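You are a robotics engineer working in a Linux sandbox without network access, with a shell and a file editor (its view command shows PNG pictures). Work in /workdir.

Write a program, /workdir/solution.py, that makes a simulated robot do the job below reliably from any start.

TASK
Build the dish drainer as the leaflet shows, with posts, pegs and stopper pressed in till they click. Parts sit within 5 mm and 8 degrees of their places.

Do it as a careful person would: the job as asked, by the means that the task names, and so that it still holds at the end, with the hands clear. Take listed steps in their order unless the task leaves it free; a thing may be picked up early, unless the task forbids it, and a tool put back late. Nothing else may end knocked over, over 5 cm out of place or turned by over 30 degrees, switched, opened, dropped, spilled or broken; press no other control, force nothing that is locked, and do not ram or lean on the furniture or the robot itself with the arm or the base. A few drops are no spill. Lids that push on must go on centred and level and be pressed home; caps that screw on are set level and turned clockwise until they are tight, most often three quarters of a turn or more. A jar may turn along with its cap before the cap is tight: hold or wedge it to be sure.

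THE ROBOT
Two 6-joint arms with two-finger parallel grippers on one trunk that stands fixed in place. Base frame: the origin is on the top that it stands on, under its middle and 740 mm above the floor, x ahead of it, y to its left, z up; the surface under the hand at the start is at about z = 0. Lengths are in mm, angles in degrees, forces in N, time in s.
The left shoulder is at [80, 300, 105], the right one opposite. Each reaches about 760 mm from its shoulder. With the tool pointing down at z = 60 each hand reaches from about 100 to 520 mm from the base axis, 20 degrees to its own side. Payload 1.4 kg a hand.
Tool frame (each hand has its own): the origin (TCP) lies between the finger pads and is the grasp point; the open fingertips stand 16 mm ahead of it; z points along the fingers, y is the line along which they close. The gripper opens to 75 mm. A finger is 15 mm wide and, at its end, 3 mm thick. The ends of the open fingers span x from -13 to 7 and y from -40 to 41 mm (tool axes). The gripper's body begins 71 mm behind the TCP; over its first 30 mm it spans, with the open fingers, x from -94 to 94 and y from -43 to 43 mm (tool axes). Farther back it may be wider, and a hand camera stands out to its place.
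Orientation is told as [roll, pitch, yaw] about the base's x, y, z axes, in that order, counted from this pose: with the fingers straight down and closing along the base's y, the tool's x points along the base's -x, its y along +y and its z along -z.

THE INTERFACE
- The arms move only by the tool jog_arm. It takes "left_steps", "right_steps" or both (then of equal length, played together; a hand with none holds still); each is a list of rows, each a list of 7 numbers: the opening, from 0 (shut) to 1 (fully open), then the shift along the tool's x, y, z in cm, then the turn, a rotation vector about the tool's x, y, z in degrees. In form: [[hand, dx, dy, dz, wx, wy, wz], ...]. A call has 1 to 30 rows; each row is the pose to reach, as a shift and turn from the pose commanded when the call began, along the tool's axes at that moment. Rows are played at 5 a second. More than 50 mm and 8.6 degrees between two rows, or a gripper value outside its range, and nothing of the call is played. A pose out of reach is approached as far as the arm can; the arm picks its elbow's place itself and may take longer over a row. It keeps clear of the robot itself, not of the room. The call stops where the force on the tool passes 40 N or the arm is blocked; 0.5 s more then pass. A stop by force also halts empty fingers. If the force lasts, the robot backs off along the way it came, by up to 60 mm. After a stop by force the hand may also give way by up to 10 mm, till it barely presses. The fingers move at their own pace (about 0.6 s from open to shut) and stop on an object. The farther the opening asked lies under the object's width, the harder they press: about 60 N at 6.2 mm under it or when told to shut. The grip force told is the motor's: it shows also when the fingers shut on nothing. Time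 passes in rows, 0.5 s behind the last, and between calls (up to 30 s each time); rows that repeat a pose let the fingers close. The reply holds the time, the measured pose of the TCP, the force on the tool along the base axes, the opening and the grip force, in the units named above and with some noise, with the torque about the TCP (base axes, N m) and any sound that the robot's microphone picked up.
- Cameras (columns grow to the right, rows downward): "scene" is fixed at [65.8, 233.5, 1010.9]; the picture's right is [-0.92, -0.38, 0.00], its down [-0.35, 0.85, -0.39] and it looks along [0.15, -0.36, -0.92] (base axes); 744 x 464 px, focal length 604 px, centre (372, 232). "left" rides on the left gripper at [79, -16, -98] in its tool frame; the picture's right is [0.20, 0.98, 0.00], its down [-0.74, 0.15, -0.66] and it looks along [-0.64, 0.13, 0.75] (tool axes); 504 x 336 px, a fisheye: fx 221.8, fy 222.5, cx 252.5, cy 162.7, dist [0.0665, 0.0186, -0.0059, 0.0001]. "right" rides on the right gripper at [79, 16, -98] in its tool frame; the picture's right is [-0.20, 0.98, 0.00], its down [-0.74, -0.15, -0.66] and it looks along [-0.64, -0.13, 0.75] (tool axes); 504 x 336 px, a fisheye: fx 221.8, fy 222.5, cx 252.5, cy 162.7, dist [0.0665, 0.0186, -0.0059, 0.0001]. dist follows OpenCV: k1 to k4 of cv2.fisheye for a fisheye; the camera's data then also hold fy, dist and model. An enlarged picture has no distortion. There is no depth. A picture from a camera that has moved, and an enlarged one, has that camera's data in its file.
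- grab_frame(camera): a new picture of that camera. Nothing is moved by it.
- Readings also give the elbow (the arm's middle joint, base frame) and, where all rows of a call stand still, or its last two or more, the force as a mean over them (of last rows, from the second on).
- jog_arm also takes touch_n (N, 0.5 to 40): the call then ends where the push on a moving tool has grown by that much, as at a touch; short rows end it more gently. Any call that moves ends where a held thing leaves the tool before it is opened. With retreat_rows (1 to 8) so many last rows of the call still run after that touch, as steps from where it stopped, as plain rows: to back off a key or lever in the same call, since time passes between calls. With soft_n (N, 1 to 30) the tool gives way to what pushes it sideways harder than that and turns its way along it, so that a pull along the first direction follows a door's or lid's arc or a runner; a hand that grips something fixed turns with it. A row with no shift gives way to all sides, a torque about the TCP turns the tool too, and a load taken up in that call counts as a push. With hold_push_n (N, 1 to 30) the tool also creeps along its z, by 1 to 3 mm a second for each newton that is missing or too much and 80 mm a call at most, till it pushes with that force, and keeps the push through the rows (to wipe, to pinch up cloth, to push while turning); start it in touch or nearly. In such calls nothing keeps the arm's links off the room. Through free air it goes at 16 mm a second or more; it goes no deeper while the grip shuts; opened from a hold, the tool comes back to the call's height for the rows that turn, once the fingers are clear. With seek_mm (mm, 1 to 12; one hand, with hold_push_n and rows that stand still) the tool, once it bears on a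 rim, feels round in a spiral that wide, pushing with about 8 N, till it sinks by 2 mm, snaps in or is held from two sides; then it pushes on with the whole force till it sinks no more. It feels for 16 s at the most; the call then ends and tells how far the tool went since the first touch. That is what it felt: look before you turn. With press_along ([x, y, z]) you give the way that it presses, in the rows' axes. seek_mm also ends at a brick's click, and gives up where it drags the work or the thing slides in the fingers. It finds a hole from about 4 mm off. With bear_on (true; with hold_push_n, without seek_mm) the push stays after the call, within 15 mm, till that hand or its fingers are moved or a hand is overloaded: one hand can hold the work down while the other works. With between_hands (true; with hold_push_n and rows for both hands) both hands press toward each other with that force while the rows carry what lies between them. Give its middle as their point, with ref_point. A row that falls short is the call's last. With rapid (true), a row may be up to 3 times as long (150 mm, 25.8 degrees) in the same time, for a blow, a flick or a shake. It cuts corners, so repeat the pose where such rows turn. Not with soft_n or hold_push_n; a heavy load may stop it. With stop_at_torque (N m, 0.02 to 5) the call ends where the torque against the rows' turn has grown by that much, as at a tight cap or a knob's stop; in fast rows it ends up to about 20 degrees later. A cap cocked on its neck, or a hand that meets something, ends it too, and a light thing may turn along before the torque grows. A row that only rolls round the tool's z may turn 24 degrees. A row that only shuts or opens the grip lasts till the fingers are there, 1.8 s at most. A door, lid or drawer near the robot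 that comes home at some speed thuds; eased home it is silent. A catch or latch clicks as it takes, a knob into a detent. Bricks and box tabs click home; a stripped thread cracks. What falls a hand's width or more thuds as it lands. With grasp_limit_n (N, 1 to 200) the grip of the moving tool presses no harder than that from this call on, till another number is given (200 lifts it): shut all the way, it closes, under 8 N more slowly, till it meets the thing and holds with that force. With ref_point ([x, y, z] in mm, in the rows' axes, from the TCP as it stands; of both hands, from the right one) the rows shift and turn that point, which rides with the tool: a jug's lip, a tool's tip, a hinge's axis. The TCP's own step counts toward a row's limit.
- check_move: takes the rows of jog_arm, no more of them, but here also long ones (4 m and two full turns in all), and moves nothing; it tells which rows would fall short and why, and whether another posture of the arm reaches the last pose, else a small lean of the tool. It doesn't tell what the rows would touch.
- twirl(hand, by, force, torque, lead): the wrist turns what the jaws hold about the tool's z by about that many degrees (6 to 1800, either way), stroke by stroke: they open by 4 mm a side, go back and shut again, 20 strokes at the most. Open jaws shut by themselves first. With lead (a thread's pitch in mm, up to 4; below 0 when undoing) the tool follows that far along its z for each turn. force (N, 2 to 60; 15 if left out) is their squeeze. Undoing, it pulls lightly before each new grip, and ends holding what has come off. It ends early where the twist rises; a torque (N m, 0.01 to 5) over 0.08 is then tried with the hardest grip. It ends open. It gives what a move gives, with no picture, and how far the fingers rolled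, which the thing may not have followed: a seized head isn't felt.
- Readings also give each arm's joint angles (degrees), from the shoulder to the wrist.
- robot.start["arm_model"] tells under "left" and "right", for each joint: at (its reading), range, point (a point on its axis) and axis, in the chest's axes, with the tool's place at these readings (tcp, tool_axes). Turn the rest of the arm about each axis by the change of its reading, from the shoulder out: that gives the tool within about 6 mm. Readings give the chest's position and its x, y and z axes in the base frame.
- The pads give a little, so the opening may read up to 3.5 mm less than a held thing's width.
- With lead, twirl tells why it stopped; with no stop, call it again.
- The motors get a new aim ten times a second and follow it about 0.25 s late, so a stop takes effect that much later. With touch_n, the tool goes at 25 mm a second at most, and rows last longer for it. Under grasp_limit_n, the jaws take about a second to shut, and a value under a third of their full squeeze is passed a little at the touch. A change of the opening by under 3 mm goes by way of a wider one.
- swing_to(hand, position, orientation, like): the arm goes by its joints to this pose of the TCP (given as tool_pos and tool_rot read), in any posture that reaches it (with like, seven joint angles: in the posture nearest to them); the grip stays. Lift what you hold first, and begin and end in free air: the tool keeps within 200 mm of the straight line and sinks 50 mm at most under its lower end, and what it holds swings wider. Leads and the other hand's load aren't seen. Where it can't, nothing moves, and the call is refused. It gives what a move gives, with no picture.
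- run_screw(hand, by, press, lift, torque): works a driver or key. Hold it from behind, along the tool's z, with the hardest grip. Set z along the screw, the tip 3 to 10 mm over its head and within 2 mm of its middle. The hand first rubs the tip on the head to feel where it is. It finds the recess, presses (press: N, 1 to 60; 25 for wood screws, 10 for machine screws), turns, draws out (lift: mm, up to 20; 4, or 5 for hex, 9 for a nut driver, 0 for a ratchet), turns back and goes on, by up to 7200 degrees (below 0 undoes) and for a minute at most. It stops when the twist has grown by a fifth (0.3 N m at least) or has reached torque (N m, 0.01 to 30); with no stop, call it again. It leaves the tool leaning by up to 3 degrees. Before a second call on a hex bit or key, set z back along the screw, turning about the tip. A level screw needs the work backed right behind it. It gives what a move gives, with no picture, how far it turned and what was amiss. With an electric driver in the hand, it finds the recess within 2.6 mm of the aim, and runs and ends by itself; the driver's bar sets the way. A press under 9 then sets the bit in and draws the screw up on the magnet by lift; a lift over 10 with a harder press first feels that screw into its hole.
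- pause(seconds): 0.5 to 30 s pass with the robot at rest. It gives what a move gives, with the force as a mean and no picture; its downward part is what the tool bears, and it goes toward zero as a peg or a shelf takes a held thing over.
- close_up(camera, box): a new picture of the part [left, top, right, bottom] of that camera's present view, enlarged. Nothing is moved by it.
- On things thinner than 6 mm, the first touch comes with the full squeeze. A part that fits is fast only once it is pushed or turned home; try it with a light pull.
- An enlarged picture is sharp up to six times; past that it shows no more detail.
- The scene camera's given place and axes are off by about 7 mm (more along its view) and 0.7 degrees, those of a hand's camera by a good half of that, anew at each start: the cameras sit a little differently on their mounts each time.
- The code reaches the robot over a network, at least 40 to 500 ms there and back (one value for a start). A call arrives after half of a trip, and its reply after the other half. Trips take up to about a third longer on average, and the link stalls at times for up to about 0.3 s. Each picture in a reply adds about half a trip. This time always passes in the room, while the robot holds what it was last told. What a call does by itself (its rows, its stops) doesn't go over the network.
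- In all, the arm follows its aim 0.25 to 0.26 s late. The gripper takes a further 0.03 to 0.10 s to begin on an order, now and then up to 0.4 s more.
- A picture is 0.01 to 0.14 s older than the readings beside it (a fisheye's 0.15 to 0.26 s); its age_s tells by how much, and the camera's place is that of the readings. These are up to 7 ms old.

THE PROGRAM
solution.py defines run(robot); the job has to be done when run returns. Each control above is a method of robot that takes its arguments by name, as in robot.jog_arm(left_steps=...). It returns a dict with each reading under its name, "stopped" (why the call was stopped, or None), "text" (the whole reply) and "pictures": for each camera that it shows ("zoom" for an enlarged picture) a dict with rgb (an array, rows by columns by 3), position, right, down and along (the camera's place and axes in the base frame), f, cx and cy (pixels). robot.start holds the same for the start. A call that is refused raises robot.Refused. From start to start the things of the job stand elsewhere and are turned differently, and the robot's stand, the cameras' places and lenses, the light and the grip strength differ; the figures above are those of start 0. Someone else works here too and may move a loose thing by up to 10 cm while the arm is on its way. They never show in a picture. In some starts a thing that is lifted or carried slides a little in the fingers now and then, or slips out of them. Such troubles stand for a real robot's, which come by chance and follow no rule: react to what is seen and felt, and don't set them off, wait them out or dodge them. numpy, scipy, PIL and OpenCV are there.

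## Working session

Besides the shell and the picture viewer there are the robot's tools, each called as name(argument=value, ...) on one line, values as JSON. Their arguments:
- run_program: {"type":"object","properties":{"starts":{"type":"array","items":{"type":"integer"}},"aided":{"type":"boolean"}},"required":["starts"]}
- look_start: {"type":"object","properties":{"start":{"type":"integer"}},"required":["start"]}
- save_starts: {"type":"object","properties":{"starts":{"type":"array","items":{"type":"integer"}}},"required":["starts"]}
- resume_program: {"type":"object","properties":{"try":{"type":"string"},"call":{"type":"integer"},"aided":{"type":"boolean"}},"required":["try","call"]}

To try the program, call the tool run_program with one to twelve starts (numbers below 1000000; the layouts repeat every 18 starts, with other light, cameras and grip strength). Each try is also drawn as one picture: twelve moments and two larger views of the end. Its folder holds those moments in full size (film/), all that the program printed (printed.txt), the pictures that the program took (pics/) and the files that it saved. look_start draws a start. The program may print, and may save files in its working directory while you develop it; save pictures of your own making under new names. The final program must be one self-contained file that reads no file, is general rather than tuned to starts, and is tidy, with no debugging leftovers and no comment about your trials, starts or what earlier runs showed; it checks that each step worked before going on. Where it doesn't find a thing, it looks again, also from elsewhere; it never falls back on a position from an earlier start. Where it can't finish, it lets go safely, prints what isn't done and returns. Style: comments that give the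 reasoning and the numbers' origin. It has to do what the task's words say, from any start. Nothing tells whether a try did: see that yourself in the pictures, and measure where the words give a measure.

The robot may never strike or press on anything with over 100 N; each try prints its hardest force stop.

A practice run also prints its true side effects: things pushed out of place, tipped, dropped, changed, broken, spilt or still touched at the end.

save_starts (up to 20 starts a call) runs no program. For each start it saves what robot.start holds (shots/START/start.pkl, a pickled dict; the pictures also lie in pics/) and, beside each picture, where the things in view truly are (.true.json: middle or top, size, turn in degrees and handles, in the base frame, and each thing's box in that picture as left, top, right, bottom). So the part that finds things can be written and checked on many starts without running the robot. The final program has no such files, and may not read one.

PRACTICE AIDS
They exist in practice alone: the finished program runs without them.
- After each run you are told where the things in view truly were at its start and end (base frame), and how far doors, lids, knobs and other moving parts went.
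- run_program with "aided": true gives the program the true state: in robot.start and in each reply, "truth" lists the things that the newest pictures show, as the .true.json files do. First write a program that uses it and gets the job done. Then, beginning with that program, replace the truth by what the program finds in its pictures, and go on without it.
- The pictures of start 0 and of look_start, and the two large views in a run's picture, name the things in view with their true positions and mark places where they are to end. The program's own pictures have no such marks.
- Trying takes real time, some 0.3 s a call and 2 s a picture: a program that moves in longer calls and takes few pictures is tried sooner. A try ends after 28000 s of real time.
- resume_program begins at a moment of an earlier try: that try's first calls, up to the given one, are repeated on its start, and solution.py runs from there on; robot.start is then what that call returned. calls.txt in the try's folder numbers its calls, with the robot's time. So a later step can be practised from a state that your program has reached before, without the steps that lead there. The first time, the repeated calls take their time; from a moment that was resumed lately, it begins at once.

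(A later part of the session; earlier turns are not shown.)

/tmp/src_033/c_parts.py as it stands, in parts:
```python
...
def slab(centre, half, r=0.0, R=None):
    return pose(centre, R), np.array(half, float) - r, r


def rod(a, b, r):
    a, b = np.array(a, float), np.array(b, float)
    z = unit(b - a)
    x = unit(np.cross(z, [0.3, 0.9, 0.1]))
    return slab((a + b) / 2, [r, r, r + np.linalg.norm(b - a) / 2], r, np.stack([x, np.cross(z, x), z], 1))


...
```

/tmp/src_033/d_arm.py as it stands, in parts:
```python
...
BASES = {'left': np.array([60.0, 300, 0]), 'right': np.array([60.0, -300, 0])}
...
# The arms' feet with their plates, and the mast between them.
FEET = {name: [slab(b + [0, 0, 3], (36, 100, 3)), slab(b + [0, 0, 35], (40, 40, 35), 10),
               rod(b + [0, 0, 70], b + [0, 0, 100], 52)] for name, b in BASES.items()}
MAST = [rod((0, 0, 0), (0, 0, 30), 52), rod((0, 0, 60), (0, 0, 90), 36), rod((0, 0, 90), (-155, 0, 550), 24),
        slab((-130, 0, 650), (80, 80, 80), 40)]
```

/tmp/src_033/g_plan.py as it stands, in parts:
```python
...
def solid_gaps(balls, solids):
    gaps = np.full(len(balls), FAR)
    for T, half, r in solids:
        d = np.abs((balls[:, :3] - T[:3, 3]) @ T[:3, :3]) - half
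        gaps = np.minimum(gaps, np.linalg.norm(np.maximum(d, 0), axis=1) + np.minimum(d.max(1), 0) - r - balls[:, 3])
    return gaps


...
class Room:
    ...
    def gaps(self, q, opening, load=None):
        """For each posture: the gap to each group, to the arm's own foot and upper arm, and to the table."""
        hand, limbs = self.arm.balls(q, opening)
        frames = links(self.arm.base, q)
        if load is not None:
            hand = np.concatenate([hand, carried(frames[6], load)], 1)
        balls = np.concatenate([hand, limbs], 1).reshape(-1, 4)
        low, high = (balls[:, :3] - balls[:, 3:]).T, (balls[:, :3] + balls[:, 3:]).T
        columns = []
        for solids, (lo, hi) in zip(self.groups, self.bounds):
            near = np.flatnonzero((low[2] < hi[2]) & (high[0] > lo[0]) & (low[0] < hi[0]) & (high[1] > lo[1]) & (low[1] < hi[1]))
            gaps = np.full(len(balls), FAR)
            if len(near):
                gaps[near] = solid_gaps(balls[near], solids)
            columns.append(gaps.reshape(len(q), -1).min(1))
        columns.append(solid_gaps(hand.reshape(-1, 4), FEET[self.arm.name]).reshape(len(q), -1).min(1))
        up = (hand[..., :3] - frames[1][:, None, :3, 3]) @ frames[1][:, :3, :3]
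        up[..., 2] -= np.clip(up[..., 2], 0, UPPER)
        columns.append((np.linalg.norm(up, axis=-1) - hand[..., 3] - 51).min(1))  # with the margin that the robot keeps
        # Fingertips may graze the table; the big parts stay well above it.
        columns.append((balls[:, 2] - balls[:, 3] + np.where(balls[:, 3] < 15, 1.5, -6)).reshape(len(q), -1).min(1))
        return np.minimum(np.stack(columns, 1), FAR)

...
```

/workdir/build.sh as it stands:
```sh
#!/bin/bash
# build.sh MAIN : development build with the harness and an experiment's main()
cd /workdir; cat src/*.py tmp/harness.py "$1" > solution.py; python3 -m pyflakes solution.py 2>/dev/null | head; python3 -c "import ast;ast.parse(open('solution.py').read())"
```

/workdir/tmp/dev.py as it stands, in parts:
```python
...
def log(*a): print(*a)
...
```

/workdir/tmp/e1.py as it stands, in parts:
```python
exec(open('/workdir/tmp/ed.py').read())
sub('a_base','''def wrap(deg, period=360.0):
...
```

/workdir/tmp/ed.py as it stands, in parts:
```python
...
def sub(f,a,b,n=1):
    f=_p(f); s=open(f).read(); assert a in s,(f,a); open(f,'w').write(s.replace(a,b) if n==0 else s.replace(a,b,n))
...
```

```bash
cd /workdir && export OMP_NUM_THREADS=1 OPENBLAS_NUM_THREADS=1 && cat tmp/ed.py && python3 - <<'E'
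exec(open('tmp/ed.py').read())
sub('src/d_arm.py','slab(b + [0, 0, 3], (36, 100, 3))','slab(b + [0, 0, 28], (36, 106, 28))')
E
grep -n "FEET" src/*.py; (python3 tmp/t6.py 0 1 2 3 4 5 6 7 8 > /tmp/p_b0.txt & python3 tmp/t6.py 9 10 11 12 13 14 15 16 17 > /tmp/p_b1.txt; wait); python3 - <<'E'
a=(open('/tmp/p_a0.txt').read()+open('/tmp/p_a1.txt').read()).splitlines()
b=(open('/tmp/p_b0.txt').read()+open('/tmp/p_b1.txt').read()).splitlines()
for x,y in zip(a,b):
    x,y=x.split(),y.split()
    print(x[0],[(u,v) for u,v in zip(x[1:-2],y[1:-2]) if u!=v])
E
```

```text
def _p(f): return f if '/' in f else '/workdir/src/'+f+('' if f.endswith('.py') else '.py')
def sub(f,a,b,n=1):
    f=_p(f); s=open(f).read(); assert a in s,(f,a); open(f,'w').write(s.replace(a,b) if n==0 else s.replace(a,b,n))
def between(f,a,b,new):
    """replace from the start of a up to (not including) b"""
    f=_p(f); s=open(f).read(); i=s.index(a); j=len(s) if b is None else s.index(b,i+1); open(f,'w').write(s[:i]+new+s[j:])
src/d_arm.py:97:FEET = {name: [slab(b + [0, 0, 28], (36, 106, 28)), slab(b + [0, 0, 35], (40, 40, 35), 10),
src/f_find.py:29:                            for T, h, r in FEET['left'] + FEET['right'] + MAST[1:]] + [turned((52, 0), (52, 40))])
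src/f_find.py:192:    solids = FEET['left'] + FEET['right'] + [s for t in world.known() if t is not part for s in placed(t.kind, t.pose())]
src/g_plan.py:39:        groups += [MAST, FEET[other.name]]
src/g_plan.py:74:        columns.append(solid_gaps(hand.reshape(-1, 4), FEET[self.arm.name]).reshape(len(q), -1).min(1))
src/i_look.py:170:        solids = FEET['left'] + FEET['right'] + MAST + [s for t in things for s in placed(t.kind, t.pose())]
0 []
1 []
2 []
3 []
4 []
5 [('stR20/11', 'st-----')]
6 []
7 []
8 []
9 []
10 []
11 []
12 []
13 []
14 [('cuR0/3', 'cuR0/4')]
15 []
16 [('shR24/3(NOVIEW)', 'shR12/4(NOVIEW)')]
17 []
```

```bash
cd /workdir && export OMP_NUM_THREADS=1 OPENBLAS_NUM_THREADS=1 && cp /tmp/src_033/d_arm.py src/ && python3 - <<'E'
exec(open('tmp/ed.py').read())
sub('src/d_arm.py','''MAST = [rod(''','''# Fingers may reach over a plate, but the gripper's body stays out of the block that encloses the whole foot.
FOOT_BLOCKS = [slab(b + [0, 0, 28], (36, 106, 28)) for b in BASES.values()]
MAST = [rod(''')
sub('src/g_plan.py','''        columns.append(solid_gaps(hand.reshape(-1, 4), FEET[self.arm.name]).reshape(len(q), -1).min(1))
''','''        for part, solids in ((hand, FEET[self.arm.name]), (hand[:, hand[0, :, 3] >= 15], FOOT_BLOCKS)):
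            columns.append(solid_gaps(part.reshape(-1, 4), solids).reshape(len(q), -1).min(1))
''')
sub('src/g_plan.py',"the gap to each group, to the arm's own foot and upper arm, and to the table.","the gap to each group, to the feet, to the arm's own upper arm, and to the table.")
E
(python3 tmp/t6.py 0 1 2 3 4 5 6 7 8 > /tmp/p_b0.txt & python3 tmp/t6.py 9 10 11 12 13 14 15 16 17 > /tmp/p_b1.txt; wait); cat > tmp/pdiff.py <<'E'
a=(open('/tmp/p_a0.txt').read()+open('/tmp/p_a1.txt').read()).splitlines()
b=(open('/tmp/p_b0.txt').read()+open('/tmp/p_b1.txt').read()).splitlines()
for x,y in zip(a,b):
    x,y=x.split(),y.split()
    print(x[0],[(u,v) for u,v in zip(x[1:-2],y[1:-2]) if u!=v])
E
python3 tmp/pdiff.py; grep -n "gaps(.*\[:, *-\|gaps(.*)\[.*-[0-9]" src/*.py
```

```text
0 []
1 []
2 []
3 []
4 []
5 []
6 []
7 []
8 []
9 []
10 []
11 []
12 []
13 []
14 []
15 []
16 [('shR24/3(NOVIEW)', 'shR12/4(NOVIEW)')]
17 []
src/g_plan.py:283:        itself = solid_gaps(arm.balls(empty, grasp.opening)[0].reshape(-1, 4), own).reshape(3, len(ok), -1).min((0, 2))
src/g_plan.py:349:        return float(max(options, key=lambda wide: min((wide - self.grasp.width) / 2, room.gaps(q, wide)[:, :-1].min() - 2)))
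```

```bash
cd /workdir && cat src/i_look.py; grep -h "TROUBLE" runs/03[234]_*/log.txt | sed 's/^[^T]*//' | sort | uniq -c | sort -rn; grep -l TROUBLE runs/03[234]_*/log.txt | wc -l; ls runs/03[234]_*/log.txt | wc -l
```

```text
# ---------------------------------------------------------------- looking

NUDGED = spread((1.5, 1.5, 0.1), (0.05, 0.05, 0.5))  # how far a thing shifts as it is worked on
STRAYED = spread((7, 7, 2), (0.5, 0.5, 4))           # how far round its place a picture is searched
GRIPPED = spread((0.9, 0.4, 1.1), (2.0, 0.6, 0.6))   # a part in the fingers, in the tool's axes
SLID = spread((4, 1, 5), (3, 8, 2))                  # the same, if it has slid


def in_hand(cov, part):
    """A covariance along the tool's axes, for the part that the tool holds. The pads keep a rail from rolling."""
    firm = np.diag([1, 1, 1, 0.25 if part.kind in RAILS else 1, 1, 1])
    return moved_to(firm @ cov @ firm, inv(part.relative()))


class Lookout:
    """Takes pictures, moves the hands' cameras to good views, and keeps the belief up to date."""

    def __init__(self, robot):
        self.robot, self.world = robot, World(robot.start)
        self.hands = {name: Hand(robot, self.world, name) for name in BASES}
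        self.views = 0  # seeds the choice of views, so that a second look comes from elsewhere

    def other(self, hand):
        return next(h for h in self.hands.values() if h is not hand)

    def park(self, hand, heading=None, way=None):
        """Draws a hand in, clear of the other arm and of the `way` that one is about to go."""
        postures = self.world.other(hand.arm).true_angles()[None] if way is None else way
        try:
            hand.travel(parking(self.world, hand.arm, heading, postures), rest=0)
        except Trouble:  # it stays where it is, and the other arm's routes go round it
            log(' park failed', sys.exc_info()[1])  # dbg
            pass

    def go(self, hand, q):
        """Travels to a posture. The other arm steps out of the way, unless it holds something."""
        arm, other = hand.arm, self.other(hand)
        way = np.linspace(arm.true_angles(), q, 5)
        if not other.arm.held and arm_gap(other.arm, other.arm.true_angles()[None], arm, way)[0] < 70:
            self.park(other, way=way)
        hand.travel(q)

    def draw_near(self, hand, goal, thing):
        """Travels to the tool pose goal() by that thing; if that is tight for what is known, with a look from above first."""
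        arm = hand.arm
        q = angles(arm.base, goal())
        doubt = self.world.doubt(arm, q, thing)
        room, opening = Room(self.world, arm, other_arm=False), max(hand.grip, arm.opening)
        log(' near', round(doubt, 1), round(room.gaps(q[None], opening, arm.load()).min(), 1))  # dbg
        if room.gaps(q[None], opening, arm.load()).min() < 4 * doubt - 3:
            self.go(hand, room.way_up(q, 45, opening)[-1])
            self.correct(self.look(hand.name))
        self.go(hand, angles(arm.base, goal()))

    def look(self, camera):
        pic = self.robot.grab_frame(camera=camera)['pictures'][camera]
        arm = self.world.arms.get(camera)
        if arm:  # the arm may have crept on since its last reading
            arm.absorb(View.placed(pic) @ inv(arm.camera.local))
        shot = Shot(self.world, camera, pic)
        keep(self, shot, pic)  # dbg
        return shot

    def zoom(self, shot, point, size):
        """A close-up of a picture just taken, which shows `size` mm round that point."""
        half = max(size * shot.view.f[0] / np.linalg.norm(point - shot.pose()[:3, 3]), 35)
        middle = np.clip(shot.pixels(point), half, [shot.view.w - half, shot.view.h - half])
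        box = [int(v) for v in np.r_[middle - half, middle + half]]
        pic = self.robot.close_up(camera=shot.name, box=box)['pictures']['zoom']
        close = Shot(self.world, shot.name, pic, shot)
        keep(self, close, pic)  # dbg
        return close

    def view(self, point, distance=380.0, hands=None, unlike=None):
        """A picture of that point from whichever free hand gets the better view; None if neither gets there."""
        self.views += 1
        options = [(vantage(self.world, hand.arm, point, self.views, distance, unlike), hand)
                   for hand in hands or self.hands.values() if not hand.arm.held]
        for _, q, hand in sorted([(*found, hand) for found, hand in options if found], key=lambda option: option[0]):
            try:
                self.go(hand, q)
                if hand.grip < 75:  # out of the picture's middle
                    hand.fingers(75.0)
                return self.look(hand.name)
            except Trouble:
                log(' view failed', sys.exc_info()[1])  # dbg
                continue
        return None

    def observe(self, shot, thing, wider=None, along=(), least=0.45):
        """Corrects the belief by the thing's edges; `wider` is how far it may have strayed meanwhile."""
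        world = self.world
        fit = world.match(shot, thing, along=along)
        if wider is not None and (fit.share < 0.75 or thing.kind in RAILS):
            other = world.match(shot, thing, wider, along)
            # A rail that has shifted lengthwise still matches in all but its ends.
            needed = 0.05 if thing.kind in RAILS else 0.12
            if other.share > max(fit.share + needed, least) and other.count > max(fit.count + 3, 14) and other.surprise < 20:
                log('  WIDER', thing.kind, round(fit.share, 2), fit.count)  # dbg
                thing.loosen(wider)
                fit = other
        before = inv(shot.pose()) @ thing.pose()  # dbg
        if fit.shows(least):
            world.accept(shot, thing, fit)
        log('  see', shot.name, thing.kind, round(fit.share, 2), fit.count, twist(before, fit.T) * [1, 1, 1, 57, 57, 57], thing.pose()[:3, 3], fit.shows(least))  # dbg
        return fit

    def observe_loose(self, shot, thing, least=0.45):
        """The same for a thing on the table, with what stands in it."""
        return self.observe(shot, thing, level(STRAYED, thing.pose()), self.world.standing_in(thing), least)

    def in_sight(self, shot, thing):
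        corners = np.vstack(thing.shape.pieces)
        return shot.shows(apply(thing.pose(), np.vstack([corners, (corners + corners.mean(0)) / 2]))).mean()

    def landmarks(self, shot, least):
        """The things on the table of which the picture should show that share."""
        return [t for t in self.world.loose() if t.known and t is not self.world.leaflet and self.in_sight(shot, t) > least]

    def correct(self, shot, but=None):
        """Corrects the camera's arm, and the things, by all that is in sight."""
        for thing in self.landmarks(shot, 0.4):
            if thing is not but:
                self.observe(shot, thing, along=self.world.standing_in(thing), least=0.5)

    def review(self, shot, but=(), reach=2000.0):
        """Notices which of the things within reach of the camera have been moved."""
        for thing in self.landmarks(shot, 0.6):
            if thing not in but and gap(thing.pose(), shot.pose())[0] < reach:
                fit = self.world.match(shot, thing, along=self.world.standing_in(thing))
                if fit.share < 0.6: log('  review', shot.name, thing.kind, round(fit.share, 2), fit.total)  # dbg
                if fit.share < 0.45 and self.observe_loose(shot, thing, 0.6).denies():
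                    log('  LOST', thing.kind)  # dbg
                    thing.lose()

    def missing(self):
        return [t for t in self.world.loose() if not t.known and not t.given_up]

    def take_stock(self, shot):
        """Corrects the known things by this picture, and looks for the others in it."""
        world, failed = self.world, set()
        self.correct(shot)
        find_jars(world, shot)
        for thing in self.missing():
            # The leaflet is found by the tray, and its pictures could pass for the smaller parts.
            needs = {'leaflet': world.tray, 'stopper': world.leaflet, 'short rail': world.leaflet}.get(thing.kind)
            if thing.astray:
                search_stray(world, shot, thing)
            elif needs not in self.missing() and thing.kind not in failed and not search(world, shot, thing):
                failed.add(thing.kind)
        show(self, shot)  # dbg

    def overview(self, scene=None):
        """A scene picture of the whole table: the arms step aside twice."""
        for headings in ({'left': 40, 'right': 70}, {'right': -50, 'left': -10}):
            for name, heading in headings.items():
                self.park(self.hands[name], heading)
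            shot = self.look('scene')
            scene = shot.fill_from(scene) if scene else shot
        return scene

    def least_seen(self, sought, doubt):
        """The middle of the piece of table where the sought thing most likely is, given what was seen of each."""
        world, x, y = self.world, GRID[..., 0], GRID[..., 1]
        free = (x > -40) & (x < 560) & (y > world.right_edge() + 10) & (y < min([jar[1] for jar in world.jars] + [380]))
        likely = 0.02 + (sought.last is not None and np.exp(-((GRID - sought.last[:2, 3]) ** 2).sum(-1) / 150 ** 2))
        things = [] if sought.astray else world.known()  # a dropped part may lie on other things
        solids = FEET['left'] + FEET['right'] + MAST + [s for t in things for s in placed(t.kind, t.pose())]
        free[free] = solid_gaps(np.c_[GRID[free], np.full(free.sum(), 10.0), np.zeros(free.sum())], solids) > 5
        blurred = cv2.GaussianBlur(doubt * free * likely, (0, 0), 40 / CELL)
        return np.r_[GRID[np.unravel_index((blurred * free).argmax(), x.shape)], 10]

    def look_round(self, scene):
        """Takes stock in a scene picture, then looks from above at hints, or where least was seen, till nothing is missing."""
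        world, doubt, shot = self.world, np.ones(GRID.shape[:2]), scene
        for turn in range(20):
            if shot:
                strays = [t for t in self.missing() if t.astray]
                self.take_stock(shot)
                close = 1.0 if shot is scene else np.linalg.norm(GRID - shot.pose()[:2, 3], axis=-1) < 330
                doubt *= 1 - (0.6 if strays else 0.9) * close * from_above(shot, unexplained(world, shot), 10)
            world.leaflet.given_up |= turn == 8  # it is then kept clear of wherever it could be
            if not self.missing():
                return
            sought = max(self.missing(), key=lambda t: t.hint[0])
            if sought.hint[1] is not None and turn % 3 != 2:
                at, sought.hint = sought.hint[1], (0.0, None)
            else:
                at = self.least_seen(sought, doubt)
            log(' look at', at, [t.kind for t in self.missing()])  # dbg
            doubt *= 1 - 0.6 * (np.linalg.norm(GRID - at[:2], axis=-1) < 70)
            shot = self.view(at, 280.0 if sought.astray and sought.kind != 'long rail' else 380.0,
                             unlike=sought.shots[0].pose()[:3, 3] if sought.shots else None)
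        lost = self.missing()
        for thing in lost:
            thing.given_up = True
        raise Trouble('not found: ' + ', '.join(t.kind for t in lost))

    def survey(self):
        world = self.world
        for name in BASES:
            world.calibrate(Shot(world, name, self.robot.start['pictures'][name]))
        scene = Shot(world, 'scene', self.robot.start['pictures']['scene'])
        find_jars(world, scene)
        find_wall(world, scene)
        for hand in self.hands.values():  # up, before anything is known of what stands round the hands
            hand.rise(190)
        scene = self.overview(scene)
        find_jars(world, scene)
        find_wall(world, scene)
        self.look_round(scene)
        # Each arm's errors are learnt from a safe height before it goes down.
        for name, thing in (('left', world.holder), ('right', world.tray)):
            shot = self.view(thing.pose()[:3, 3] - [30, 0, 0], hands=[self.hands[name]])
            if shot:
                self.take_stock(shot)
      4 TROUBLE the short rail slipped out of the fingers
      4 TROUBLE out of reach
      3 TROUBLE not where it was: cup
      2 TROUBLE the hoop does not go in
      2 TROUBLE something holds the right arm back
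      1 TROUBLE not where it was: long rail
10
24
```

```bash
cd /workdir && ls runs/033_start64 runs/033_start64/film; cat runs/033_start64/printed.txt; wc -l runs/033_start64/calls.txt; head -5 runs/033_start64/calls.txt | cut -c1-300; ls runs/033_start64/pics | wc -l; grep -n TROUBLE runs/03[24]_*/log.txt
```

```text
runs/033_start64:
calls.txt
film
film.png
pics
printed.txt
solution.py

runs/033_start64/film:
00_0s.png
01_71s.png
02_151s.png
03_231s.png
04_398s.png
05_555s.png
06_672s.png
07_785s.png
08_879s.png
09_921s.png
10_988s.png
11_1067s.png
cup: not where it was: cup
short rail: the short rail slipped out of the fingers
short rail: something holds the right arm back
short rail: something holds the right arm back
The dish drainer is built.
520 runs/033_start64/calls.txt
1 2.2 s jog_arm
2 3.8 s jog_arm
3 6.3 s jog_arm
4 9.0 s jog_arm
5 9.1 s grab_frame
334
runs/032_start44/log.txt:881:[478 1561] TROUBLE the short rail slipped out of the fingers
runs/032_start47/log.txt:513:[274 835] TROUBLE not where it was: cup
runs/032_start47/log.txt:603:[317 993] TROUBLE not where it was: cup
runs/032_start49/log.txt:373:[178 669] TROUBLE the hoop does not go in
runs/032_start49/log.txt:508:[244 910] TROUBLE the hoop does not go in
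runs/032_start49/log.txt:1085:[561 1875] TROUBLE the short rail slipped out of the fingers
runs/032_start55/log.txt:597:[337 1102] TROUBLE something holds the right arm back
runs/032_start55/log.txt:632:[356 1148] TROUBLE out of reach
runs/032_start59/log.txt:103:[31 141] TROUBLE out of reach
runs/032_start59/log.txt:735:[402 1411] TROUBLE the short rail slipped out of the fingers
runs/034_start73/log.txt:728:[378 1496] TROUBLE something holds the right arm back
runs/034_start73/log.txt:755:[395 1540] TROUBLE out of reach
runs/034_start74/log.txt:606:[316 1142] TROUBLE not where it was: cup
runs/034_start77/log.txt:70:[21 115] TROUBLE out of reach
runs/034_start78/log.txt:637:[341 1298] TROUBLE not where it was: long rail
runs/034_start81/log.txt:698:[380 1378] TROUBLE the short rail slipped out of the fingers
```

```bash
cd /workdir && sed -n 400,520p runs/033_start64/calls.txt | tr '\n' ';' ; ls runs/033_start64/pics | tail -90 | tr '\n' ' '; cat tmp/sheet.py
```

```text
400 832.2 s close_up;401 832.5 s close_up;402 837.4 s jog_arm;403 838.4 s jog_arm;404 840.6 s jog_arm;405 840.8 s grab_frame;406 841.3 s grab_frame;407 843.6 s jog_arm;408 845.7 s jog_arm;409 852.3 s jog_arm;410 852.4 s grab_frame;411 856.5 s jog_arm;412 857.8 s jog_arm;413 859.0 s jog_arm;414 866.2 s jog_arm;415 866.3 s grab_frame;416 867.2 s grab_frame;417 867.4 s close_up;418 870.0 s jog_arm;419 870.2 s grab_frame;420 873.0 s jog_arm;421 873.1 s grab_frame;422 878.2 s jog_arm;423 878.3 s grab_frame;424 879.1 s grab_frame;425 879.4 s close_up;426 880.8 s jog_arm;427 883.0 s jog_arm;428 883.1 s grab_frame;429 883.6 s grab_frame;430 885.3 s jog_arm;431 891.2 s jog_arm;432 891.3 s grab_frame;433 895.0 s jog_arm;434 896.3 s jog_arm;435 897.6 s jog_arm;436 902.4 s jog_arm;437 903.3 s swing_to;438 904.1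 s swing_to;439 905.3 s jog_arm;440 906.8 s jog_arm;441 908.0 s jog_arm;442 908.8 s swing_to;443 910.5 s jog_arm;444 911.7 s jog_arm;445 911.8 s grab_frame;446 912.8 s jog_arm;447 916.2 s jog_arm;448 920.9 s jog_arm;449 921.0 s grab_frame;450 924.1 s jog_arm;451 926.6 s jog_arm;452 926.7 s grab_frame;453 932.9 s jog_arm;454 934.7 s jog_arm;455 934.8 s grab_frame;456 943.1 s jog_arm;457 945.4 s jog_arm;458 952.3 s jog_arm;459 954.1 s jog_arm;460 954.3 s grab_frame;461 957.5 s jog_arm;462 957.6 s grab_frame;463 961.4 s jog_arm;464 965.2 s jog_arm;465 966.0 s swing_to;466 966.9 s swing_to;467 968.3 s jog_arm;468 970.8 s jog_arm;469 970.9 s grab_frame;470 972.7 s jog_arm;471 975.0 s jog_arm;472 975.1 s grab_frame;473 978.3 s jog_arm;474 978.5 s grab_frame;475 982.4 s jog_arm;476 983.2 s swing_to;477 984.1 s swing_to;478 985.5 s jog_arm;479 988.0 s jog_arm;480 988.1 s grab_frame;481 989.9 s jog_arm;482 993.8 s jog_arm;483 993.9 s grab_frame;484 997.6 s jog_arm;485 1001.3 s jog_arm;486 1002.5 s jog_arm;487 1004.5 s jog_arm;488 1004.7 s grab_frame;489 1009.5 s jog_arm;490 1009.6 s grab_frame;491 1011.0 s jog_arm;492 1014.5 s jog_arm;493 1014.6 s grab_frame;494 1017.1 s jog_arm;495 1017.2 s grab_frame;496 1022.9 s jog_arm;497 1024.1 s jog_arm;498 1025.4 s jog_arm;499 1027.0 s jog_arm;500 1031.8 s jog_arm;501 1034.8 s jog_arm;502 1035.0 s grab_frame;503 1036.0 s grab_frame;504 1036.2 s close_up;505 1039.2 s jog_arm;506 1039.4 s grab_frame;507 1043.9 s jog_arm;508 1044.0 s grab_frame;509 1044.9 s grab_frame;510 1045.1 s close_up;511 1047.1 s jog_arm;512 1048.8 s jog_arm;513 1051.0 s jog_arm;514 1051.1 s grab_frame;515 1056.4 s jog_arm;516 1058.0 s jog_arm;517 1058.2 s grab_frame;518 1060.6 s jog_arm;519 1063.8 s jog_arm;520 1066.9 s jog_arm;433_zoom.json 433_zoom.png 435_right.json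 435_right.png 437_right.json 437_right.png 439_right.json 439_right.png 440_scene.json 440_scene.png 441_zoom.json 441_zoom.png 442_zoom.json 442_zoom.png 446_right.json 446_right.png 447_scene.json 447_scene.png 451_right.json 451_right.png 456_right.json 456_right.png 457_scene.json 457_scene.png 458_zoom.json 458_zoom.png 460_right.json 460_right.png 462_right.json 462_right.png 464_right.json 464_right.png 465_scene.json 465_scene.png 466_zoom.json 466_zoom.png 469_right.json 469_right.png 470_scene.json 470_scene.png 473_left.json 473_left.png 486_scene.json 486_scene.png 490_scene.json 490_scene.png 493_scene.json 493_scene.png 496_right.json 496_right.png 501_right.json 501_right.png 503_right.json 503_right.png 510_scene.json 510_scene.png 513_right.json 513_right.png 515_right.json 515_right.png 521_scene.json 521_scene.png 524_right.json 524_right.png 529_right.json 529_right.png 531_right.json 531_right.png 534_left.json 534_left.png 536_left.json 536_left.png 543_left.json 543_left.png 544_scene.json 544_scene.png 545_zoom.json 545_zoom.png 547_left.json 547_left.png 549_left.json 549_left.png 550_scene.json 550_scene.png 551_zoom.json 551_zoom.png 555_left.json 555_left.png 558_right.json 558_right.png import cv2,glob,numpy as np,sys
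# sheet.py RUN [cols] [first] [last] [width]
run=glob.glob('/workdir/runs/%s*'%sys.argv[1])[0]; a=[int(v) for v in sys.argv[2:]]+[3,0,99999,660][len(sys.argv)-2:]
fs=[f for f in sorted(glob.glob(run+'/st/fit*.jpg')) if a[1]<=int(f[-8:-4])<=a[2]]
W=a[3];H=W*2//3;ims=[]
for f in fs:
    i=cv2.imread(f); s=min(W/i.shape[1],H/i.shape[0]); i=cv2.resize(i,None,fx=s,fy=s,interpolation=cv2.INTER_AREA)
    o=np.zeros((H,W,3),np.uint8); o[:i.shape[0],:i.shape[1]]=i[:H,:W]; cv2.putText(o,f[-8:-4],(4,18),0,0.6,(0,255,255),2); ims.append(o)
while len(ims)%a[0]: ims.append(ims[0]*0)
cv2.imwrite('/workdir/tmp/a.png',np.vstack([np.hstack(ims[i:i+a[0]]) for i in range(0,len(ims),a[0])]))
print(len(fs))
```

```bash
cd /workdir && python3 - <<'E'
import cv2,numpy as np
d='runs/033_start64/'
fs=['pics/490_scene.png','pics/496_right.png','pics/503_right.png','pics/510_scene.png','pics/515_right.png','pics/521_scene.png']
ims=[cv2.resize(cv2.imread(d+f),(744,464)) for f in fs]
cv2.imwrite('tmp/a.png',np.vstack([np.hstack(ims[i:i+2]) for i in (0,2,4)]))
E
```

```text
(no output)
```

View /workdir/tmp/a.png

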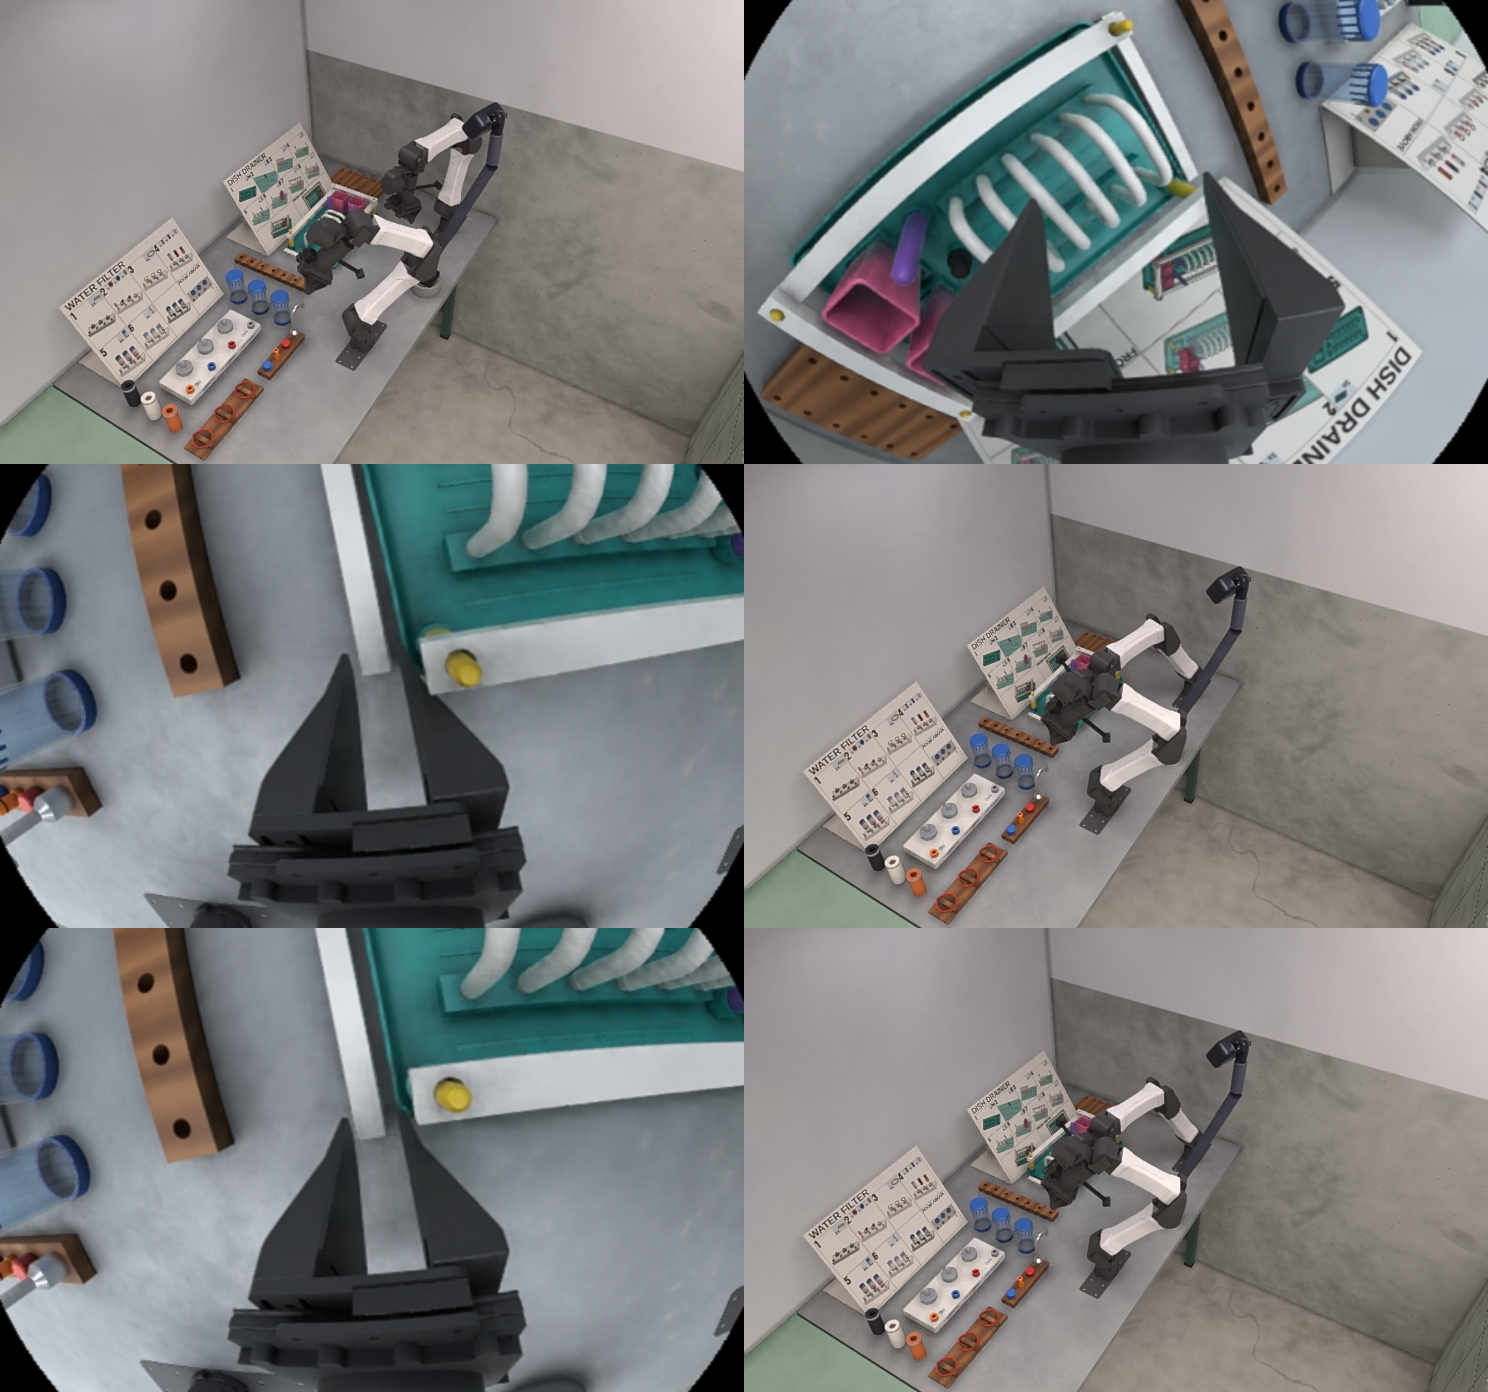

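```bash
cd /workdir && python3 - <<'E'
import re,glob,numpy as np
for f in sorted(glob.glob('runs/03[24]_*/log.txt')):
    L=open(f).read().splitlines(); plan=''
    for i,l in enumerate(L):
        if 'PLAN' in l: plan=' '.join(l.split()[3:7])
        if ' lag ' in l:
            F=np.array(re.findall(r'\[([^\[\]]*)\]\s*$',l)[0].split(),float)
            if np.linalg.norm(F)>13:
                nxt=L[i+1].split()[2:5]
                print(f.split('/')[1],l.split(']')[0][1:],plan,F,nxt)
E
grep -h "leant\|STOP" runs/03[24]_*/log.txt | cut -c1-200 | head -20
```

```text
032_start49 141 493 hoop right 2.6 [ [-3.9 -3.4 20.7] ['aim', '[[-0.6,', '1.0,']
032_start49 143 498 hoop right 2.6 [ [-4.5 -1.5 19.8] ['aim', '[[-0.9,', '2.4,']
032_start49 145 505 hoop right 2.6 [ [-5.  -1.9 19.9] ['aim', '[[-1.0,', '0.7,']
032_start49 156 562 hoop right 2.6 [ [-3.2 -1.9 18.3] ['aim', '[[-0.5,', '-0.4,']
032_start49 158 568 hoop right 2.6 [ [-3.6 -1.5 18.4] ['aim', '[[-0.6,', '1.8,']
032_start49 160 574 hoop right 2.6 [ [-4.5 -2.5 19. ] ['aim', '[[0.0,', '1.0,']
032_start49 171 627 hoop right 2.6 [ [-3.6 -1.8 18.4] ['aim', '[[0.8,', '0.1,']
032_start49 186 685 hoop right 2.6 [ [-3.1 -1.  15. ] ['aim', '[[-0.0,', '-0.6,']
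032_start49 197 716 hoop right 2.6 [ [-2.7 -1.7 15.8] ['aim', '[[-0.2,', '-1.7,']
032_start49 199 722 hoop right 2.6 [ [-2.6 -0.5 16. ] ['aim', '[[-0.1,', '-1.4,']
032_start49 201 728 hoop right 2.6 [ [-4.1 -2.4 18.2] ['aim', '[[0.9,', '-1.0,']
032_start49 203 733 hoop right 2.6 [ [-3.7 -1.5 17.4] ['aim', '[[0.7,', '-0.9,']
032_start49 214 786 hoop right 2.6 [ [-3.  -2.1 15.6] ['aim', '[[-0.3,', '-1.3,']
032_start49 216 793 hoop right 2.6 [ [-2.4 -1.6 16.4] ['aim', '[[0.9,', '-0.7,']
032_start49 218 798 hoop right 2.6 [ [-5.9 -2.2 15.5] ['aim', '[[0.8,', '-1.0,']
032_start49 220 804 hoop right 2.6 [ [-3.2 -2.2 16.3] ['aim', '[[0.6,', '-0.9,']
032_start49 231 855 hoop right 2.6 [ [-0.8 -1.1 13.7] ['aim', '[[0.4,', '-2.2,']
032_start49 233 861 hoop right 2.6 [ [-2.2 -1.2 15.5] ['aim', '[[-0.2,', '-2.0,']
032_start49 235 866 hoop right 2.6 [ [-2.6 -1.3 14.9] ['aim', '[[0.5,', '-2.3,']
032_start49 237 872 hoop right 2.6 [ [-2.5 -0.8 14.3] ['aim', '[[0.4,', '-1.0,']
032_start49 254 936 hoop right 2.6 [ [ 1.  -5.3 19.8] ['route', '1', '0']
032_start55 337 1102 long rail right 4.2 [ 0.8  1.3 32.2] ['TROUBLE', 'something', 'holds']
032_start55 365 1176 long rail right 4.3 [-0.6 -6.5 20.9] ['PLAN', 'long', 'rail']
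034_start73 378 1496 long rail right 4.0 [ 2.2  1.2 25.7] ['TROUBLE', 'something', 'holds']
034_start73 411 1584 long rail right 4.0 [-1.2 -9.5 15.5] ['at', '[-4.21', '-0.39']
[477 1560]   STOP stopped in row 8 (left hand): the held thing left the tool; the commanded pose is now the measured one
[560 1874]   STOP stopped in row 11 (right hand): the held thing left the tool; the commanded pose is now the measured one
[30 140]   STOP right hand out of reach, approached as far as the arm can: row 6 (row 6: the arm would meet the robot's body; short by 4.0 mm and 0.0 degrees)
[20 114]   STOP right hand out of reach, approached as far as the arm can: row 7 (row 7: the arm would meet the robot's body; short by 3.0 mm and 0.0 degrees)
[379 1377]   STOP stopped in row 7 (right hand): the held thing left the tool; the commanded pose is now the measured one
```

```bash
cd /workdir && export OMP_NUM_THREADS=1 OPENBLAS_NUM_THREADS=1 && python3 tmp/t7.py 1 5 | cut -c1-170 | grep -v "hoop\|post\|peg" ; ./build.sh tmp/m3.py; cat tmp/m3.py
```

```text
1 stopper right 18 True True 0.4 3 0 17.0 [18.  20.1] [169.6  67.5] 170 False | 3 0 14.0 [23.5 14. ] [60. 73.] 91 True
1 cup right 12 True True 0.3 1 0 13.3 [40.  13.3] [264.5 106.9] 265 False | 3 1.1 14.0 [17.3 14. ] [ 96. 105.] 174 True
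1 cup right 18 True True 1.0 3 0 12.8 [12.8 13.5] [111.9 108.5] 123 False | 3 5.5 11.9 [23.5 14. ] [101. 110.] 185 True
1 long rail right 18 True True 0.6 3 0 13.5 [13.5 18.8] [113.5  44.1] 122 False | 3 0 16.3 [23.5 16.3] [ 41.5 125.5] 183 True
1 long rail right 18 True True 0.5 3 0 18.7 [18.7 19.2] [105.1  49.2] 134 False | 3 0 16.0 [16.  16.3] [ 41.9 125.9] 133 True
1 short rail right 16 True True 0.7 2 0 17.7 [22.  17.7] [110.2  49.2] 118 False | 3 0 16.3 [18.2 16.3] [ 41.9 125.9] 159 True
1 short rail left 16 True True 0.3 2 0 17.4 [40.  17.4] [264.5  44.1] 265 False | 3 0 9.7 [ 9.7 16.3] [ 41.5 125.5] 133 True
5 stopper right 12 True True 0.3 1 0 3.1 [40.   3.1] [169.6  66.2] 170 False | 3 0 -0.3 [-0.3 14. ] [60. 73.] 97 True
5 cup right 12 True True 0.5 3 0.3 9.4 [12.7  9.5] [106.1 103.3] 118 False | 3 0.4 7.6 [ 7.6 14. ] [ 96. 105.] 148 True
5 cup right 18 True True 1.7 3 0 13.3 [13.4 16.1] [108.3 108.3] 134 False | 3 4.6 14.0 [16.1 14. ] [101. 110.] 203 True
5 long rail right 18 True True 0.8 3 0 17.2 [17.2 22.2] [113.3  49. ] 135 False | 3 0 16.3 [23.5 16.3] [ 42. 126.] 140 True
5 long rail right 18 True True 0.7 3 0 22.1 [22.1 22.3] [110.  49.] 143 False | 3 0 16.3 [21.2 16.3] [ 41. 125.] 142 True
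5 short rail right 14 True True 1.5 3 0 21.6 [21.9 21.6] [110.   49.2] 140 False | 3 0 16.3 [20.8 16.3] [ 41.9 125.9] 164 True
5 short rail right 14 True True 0.7 3 0 17.0 [21.6 17. ] [124.2  49.2] 155 False | 3 0 16.3 [19.2 16.3] [ 41.9 125.9] 133 True
def main(robot):
    whole_job(robot)
```

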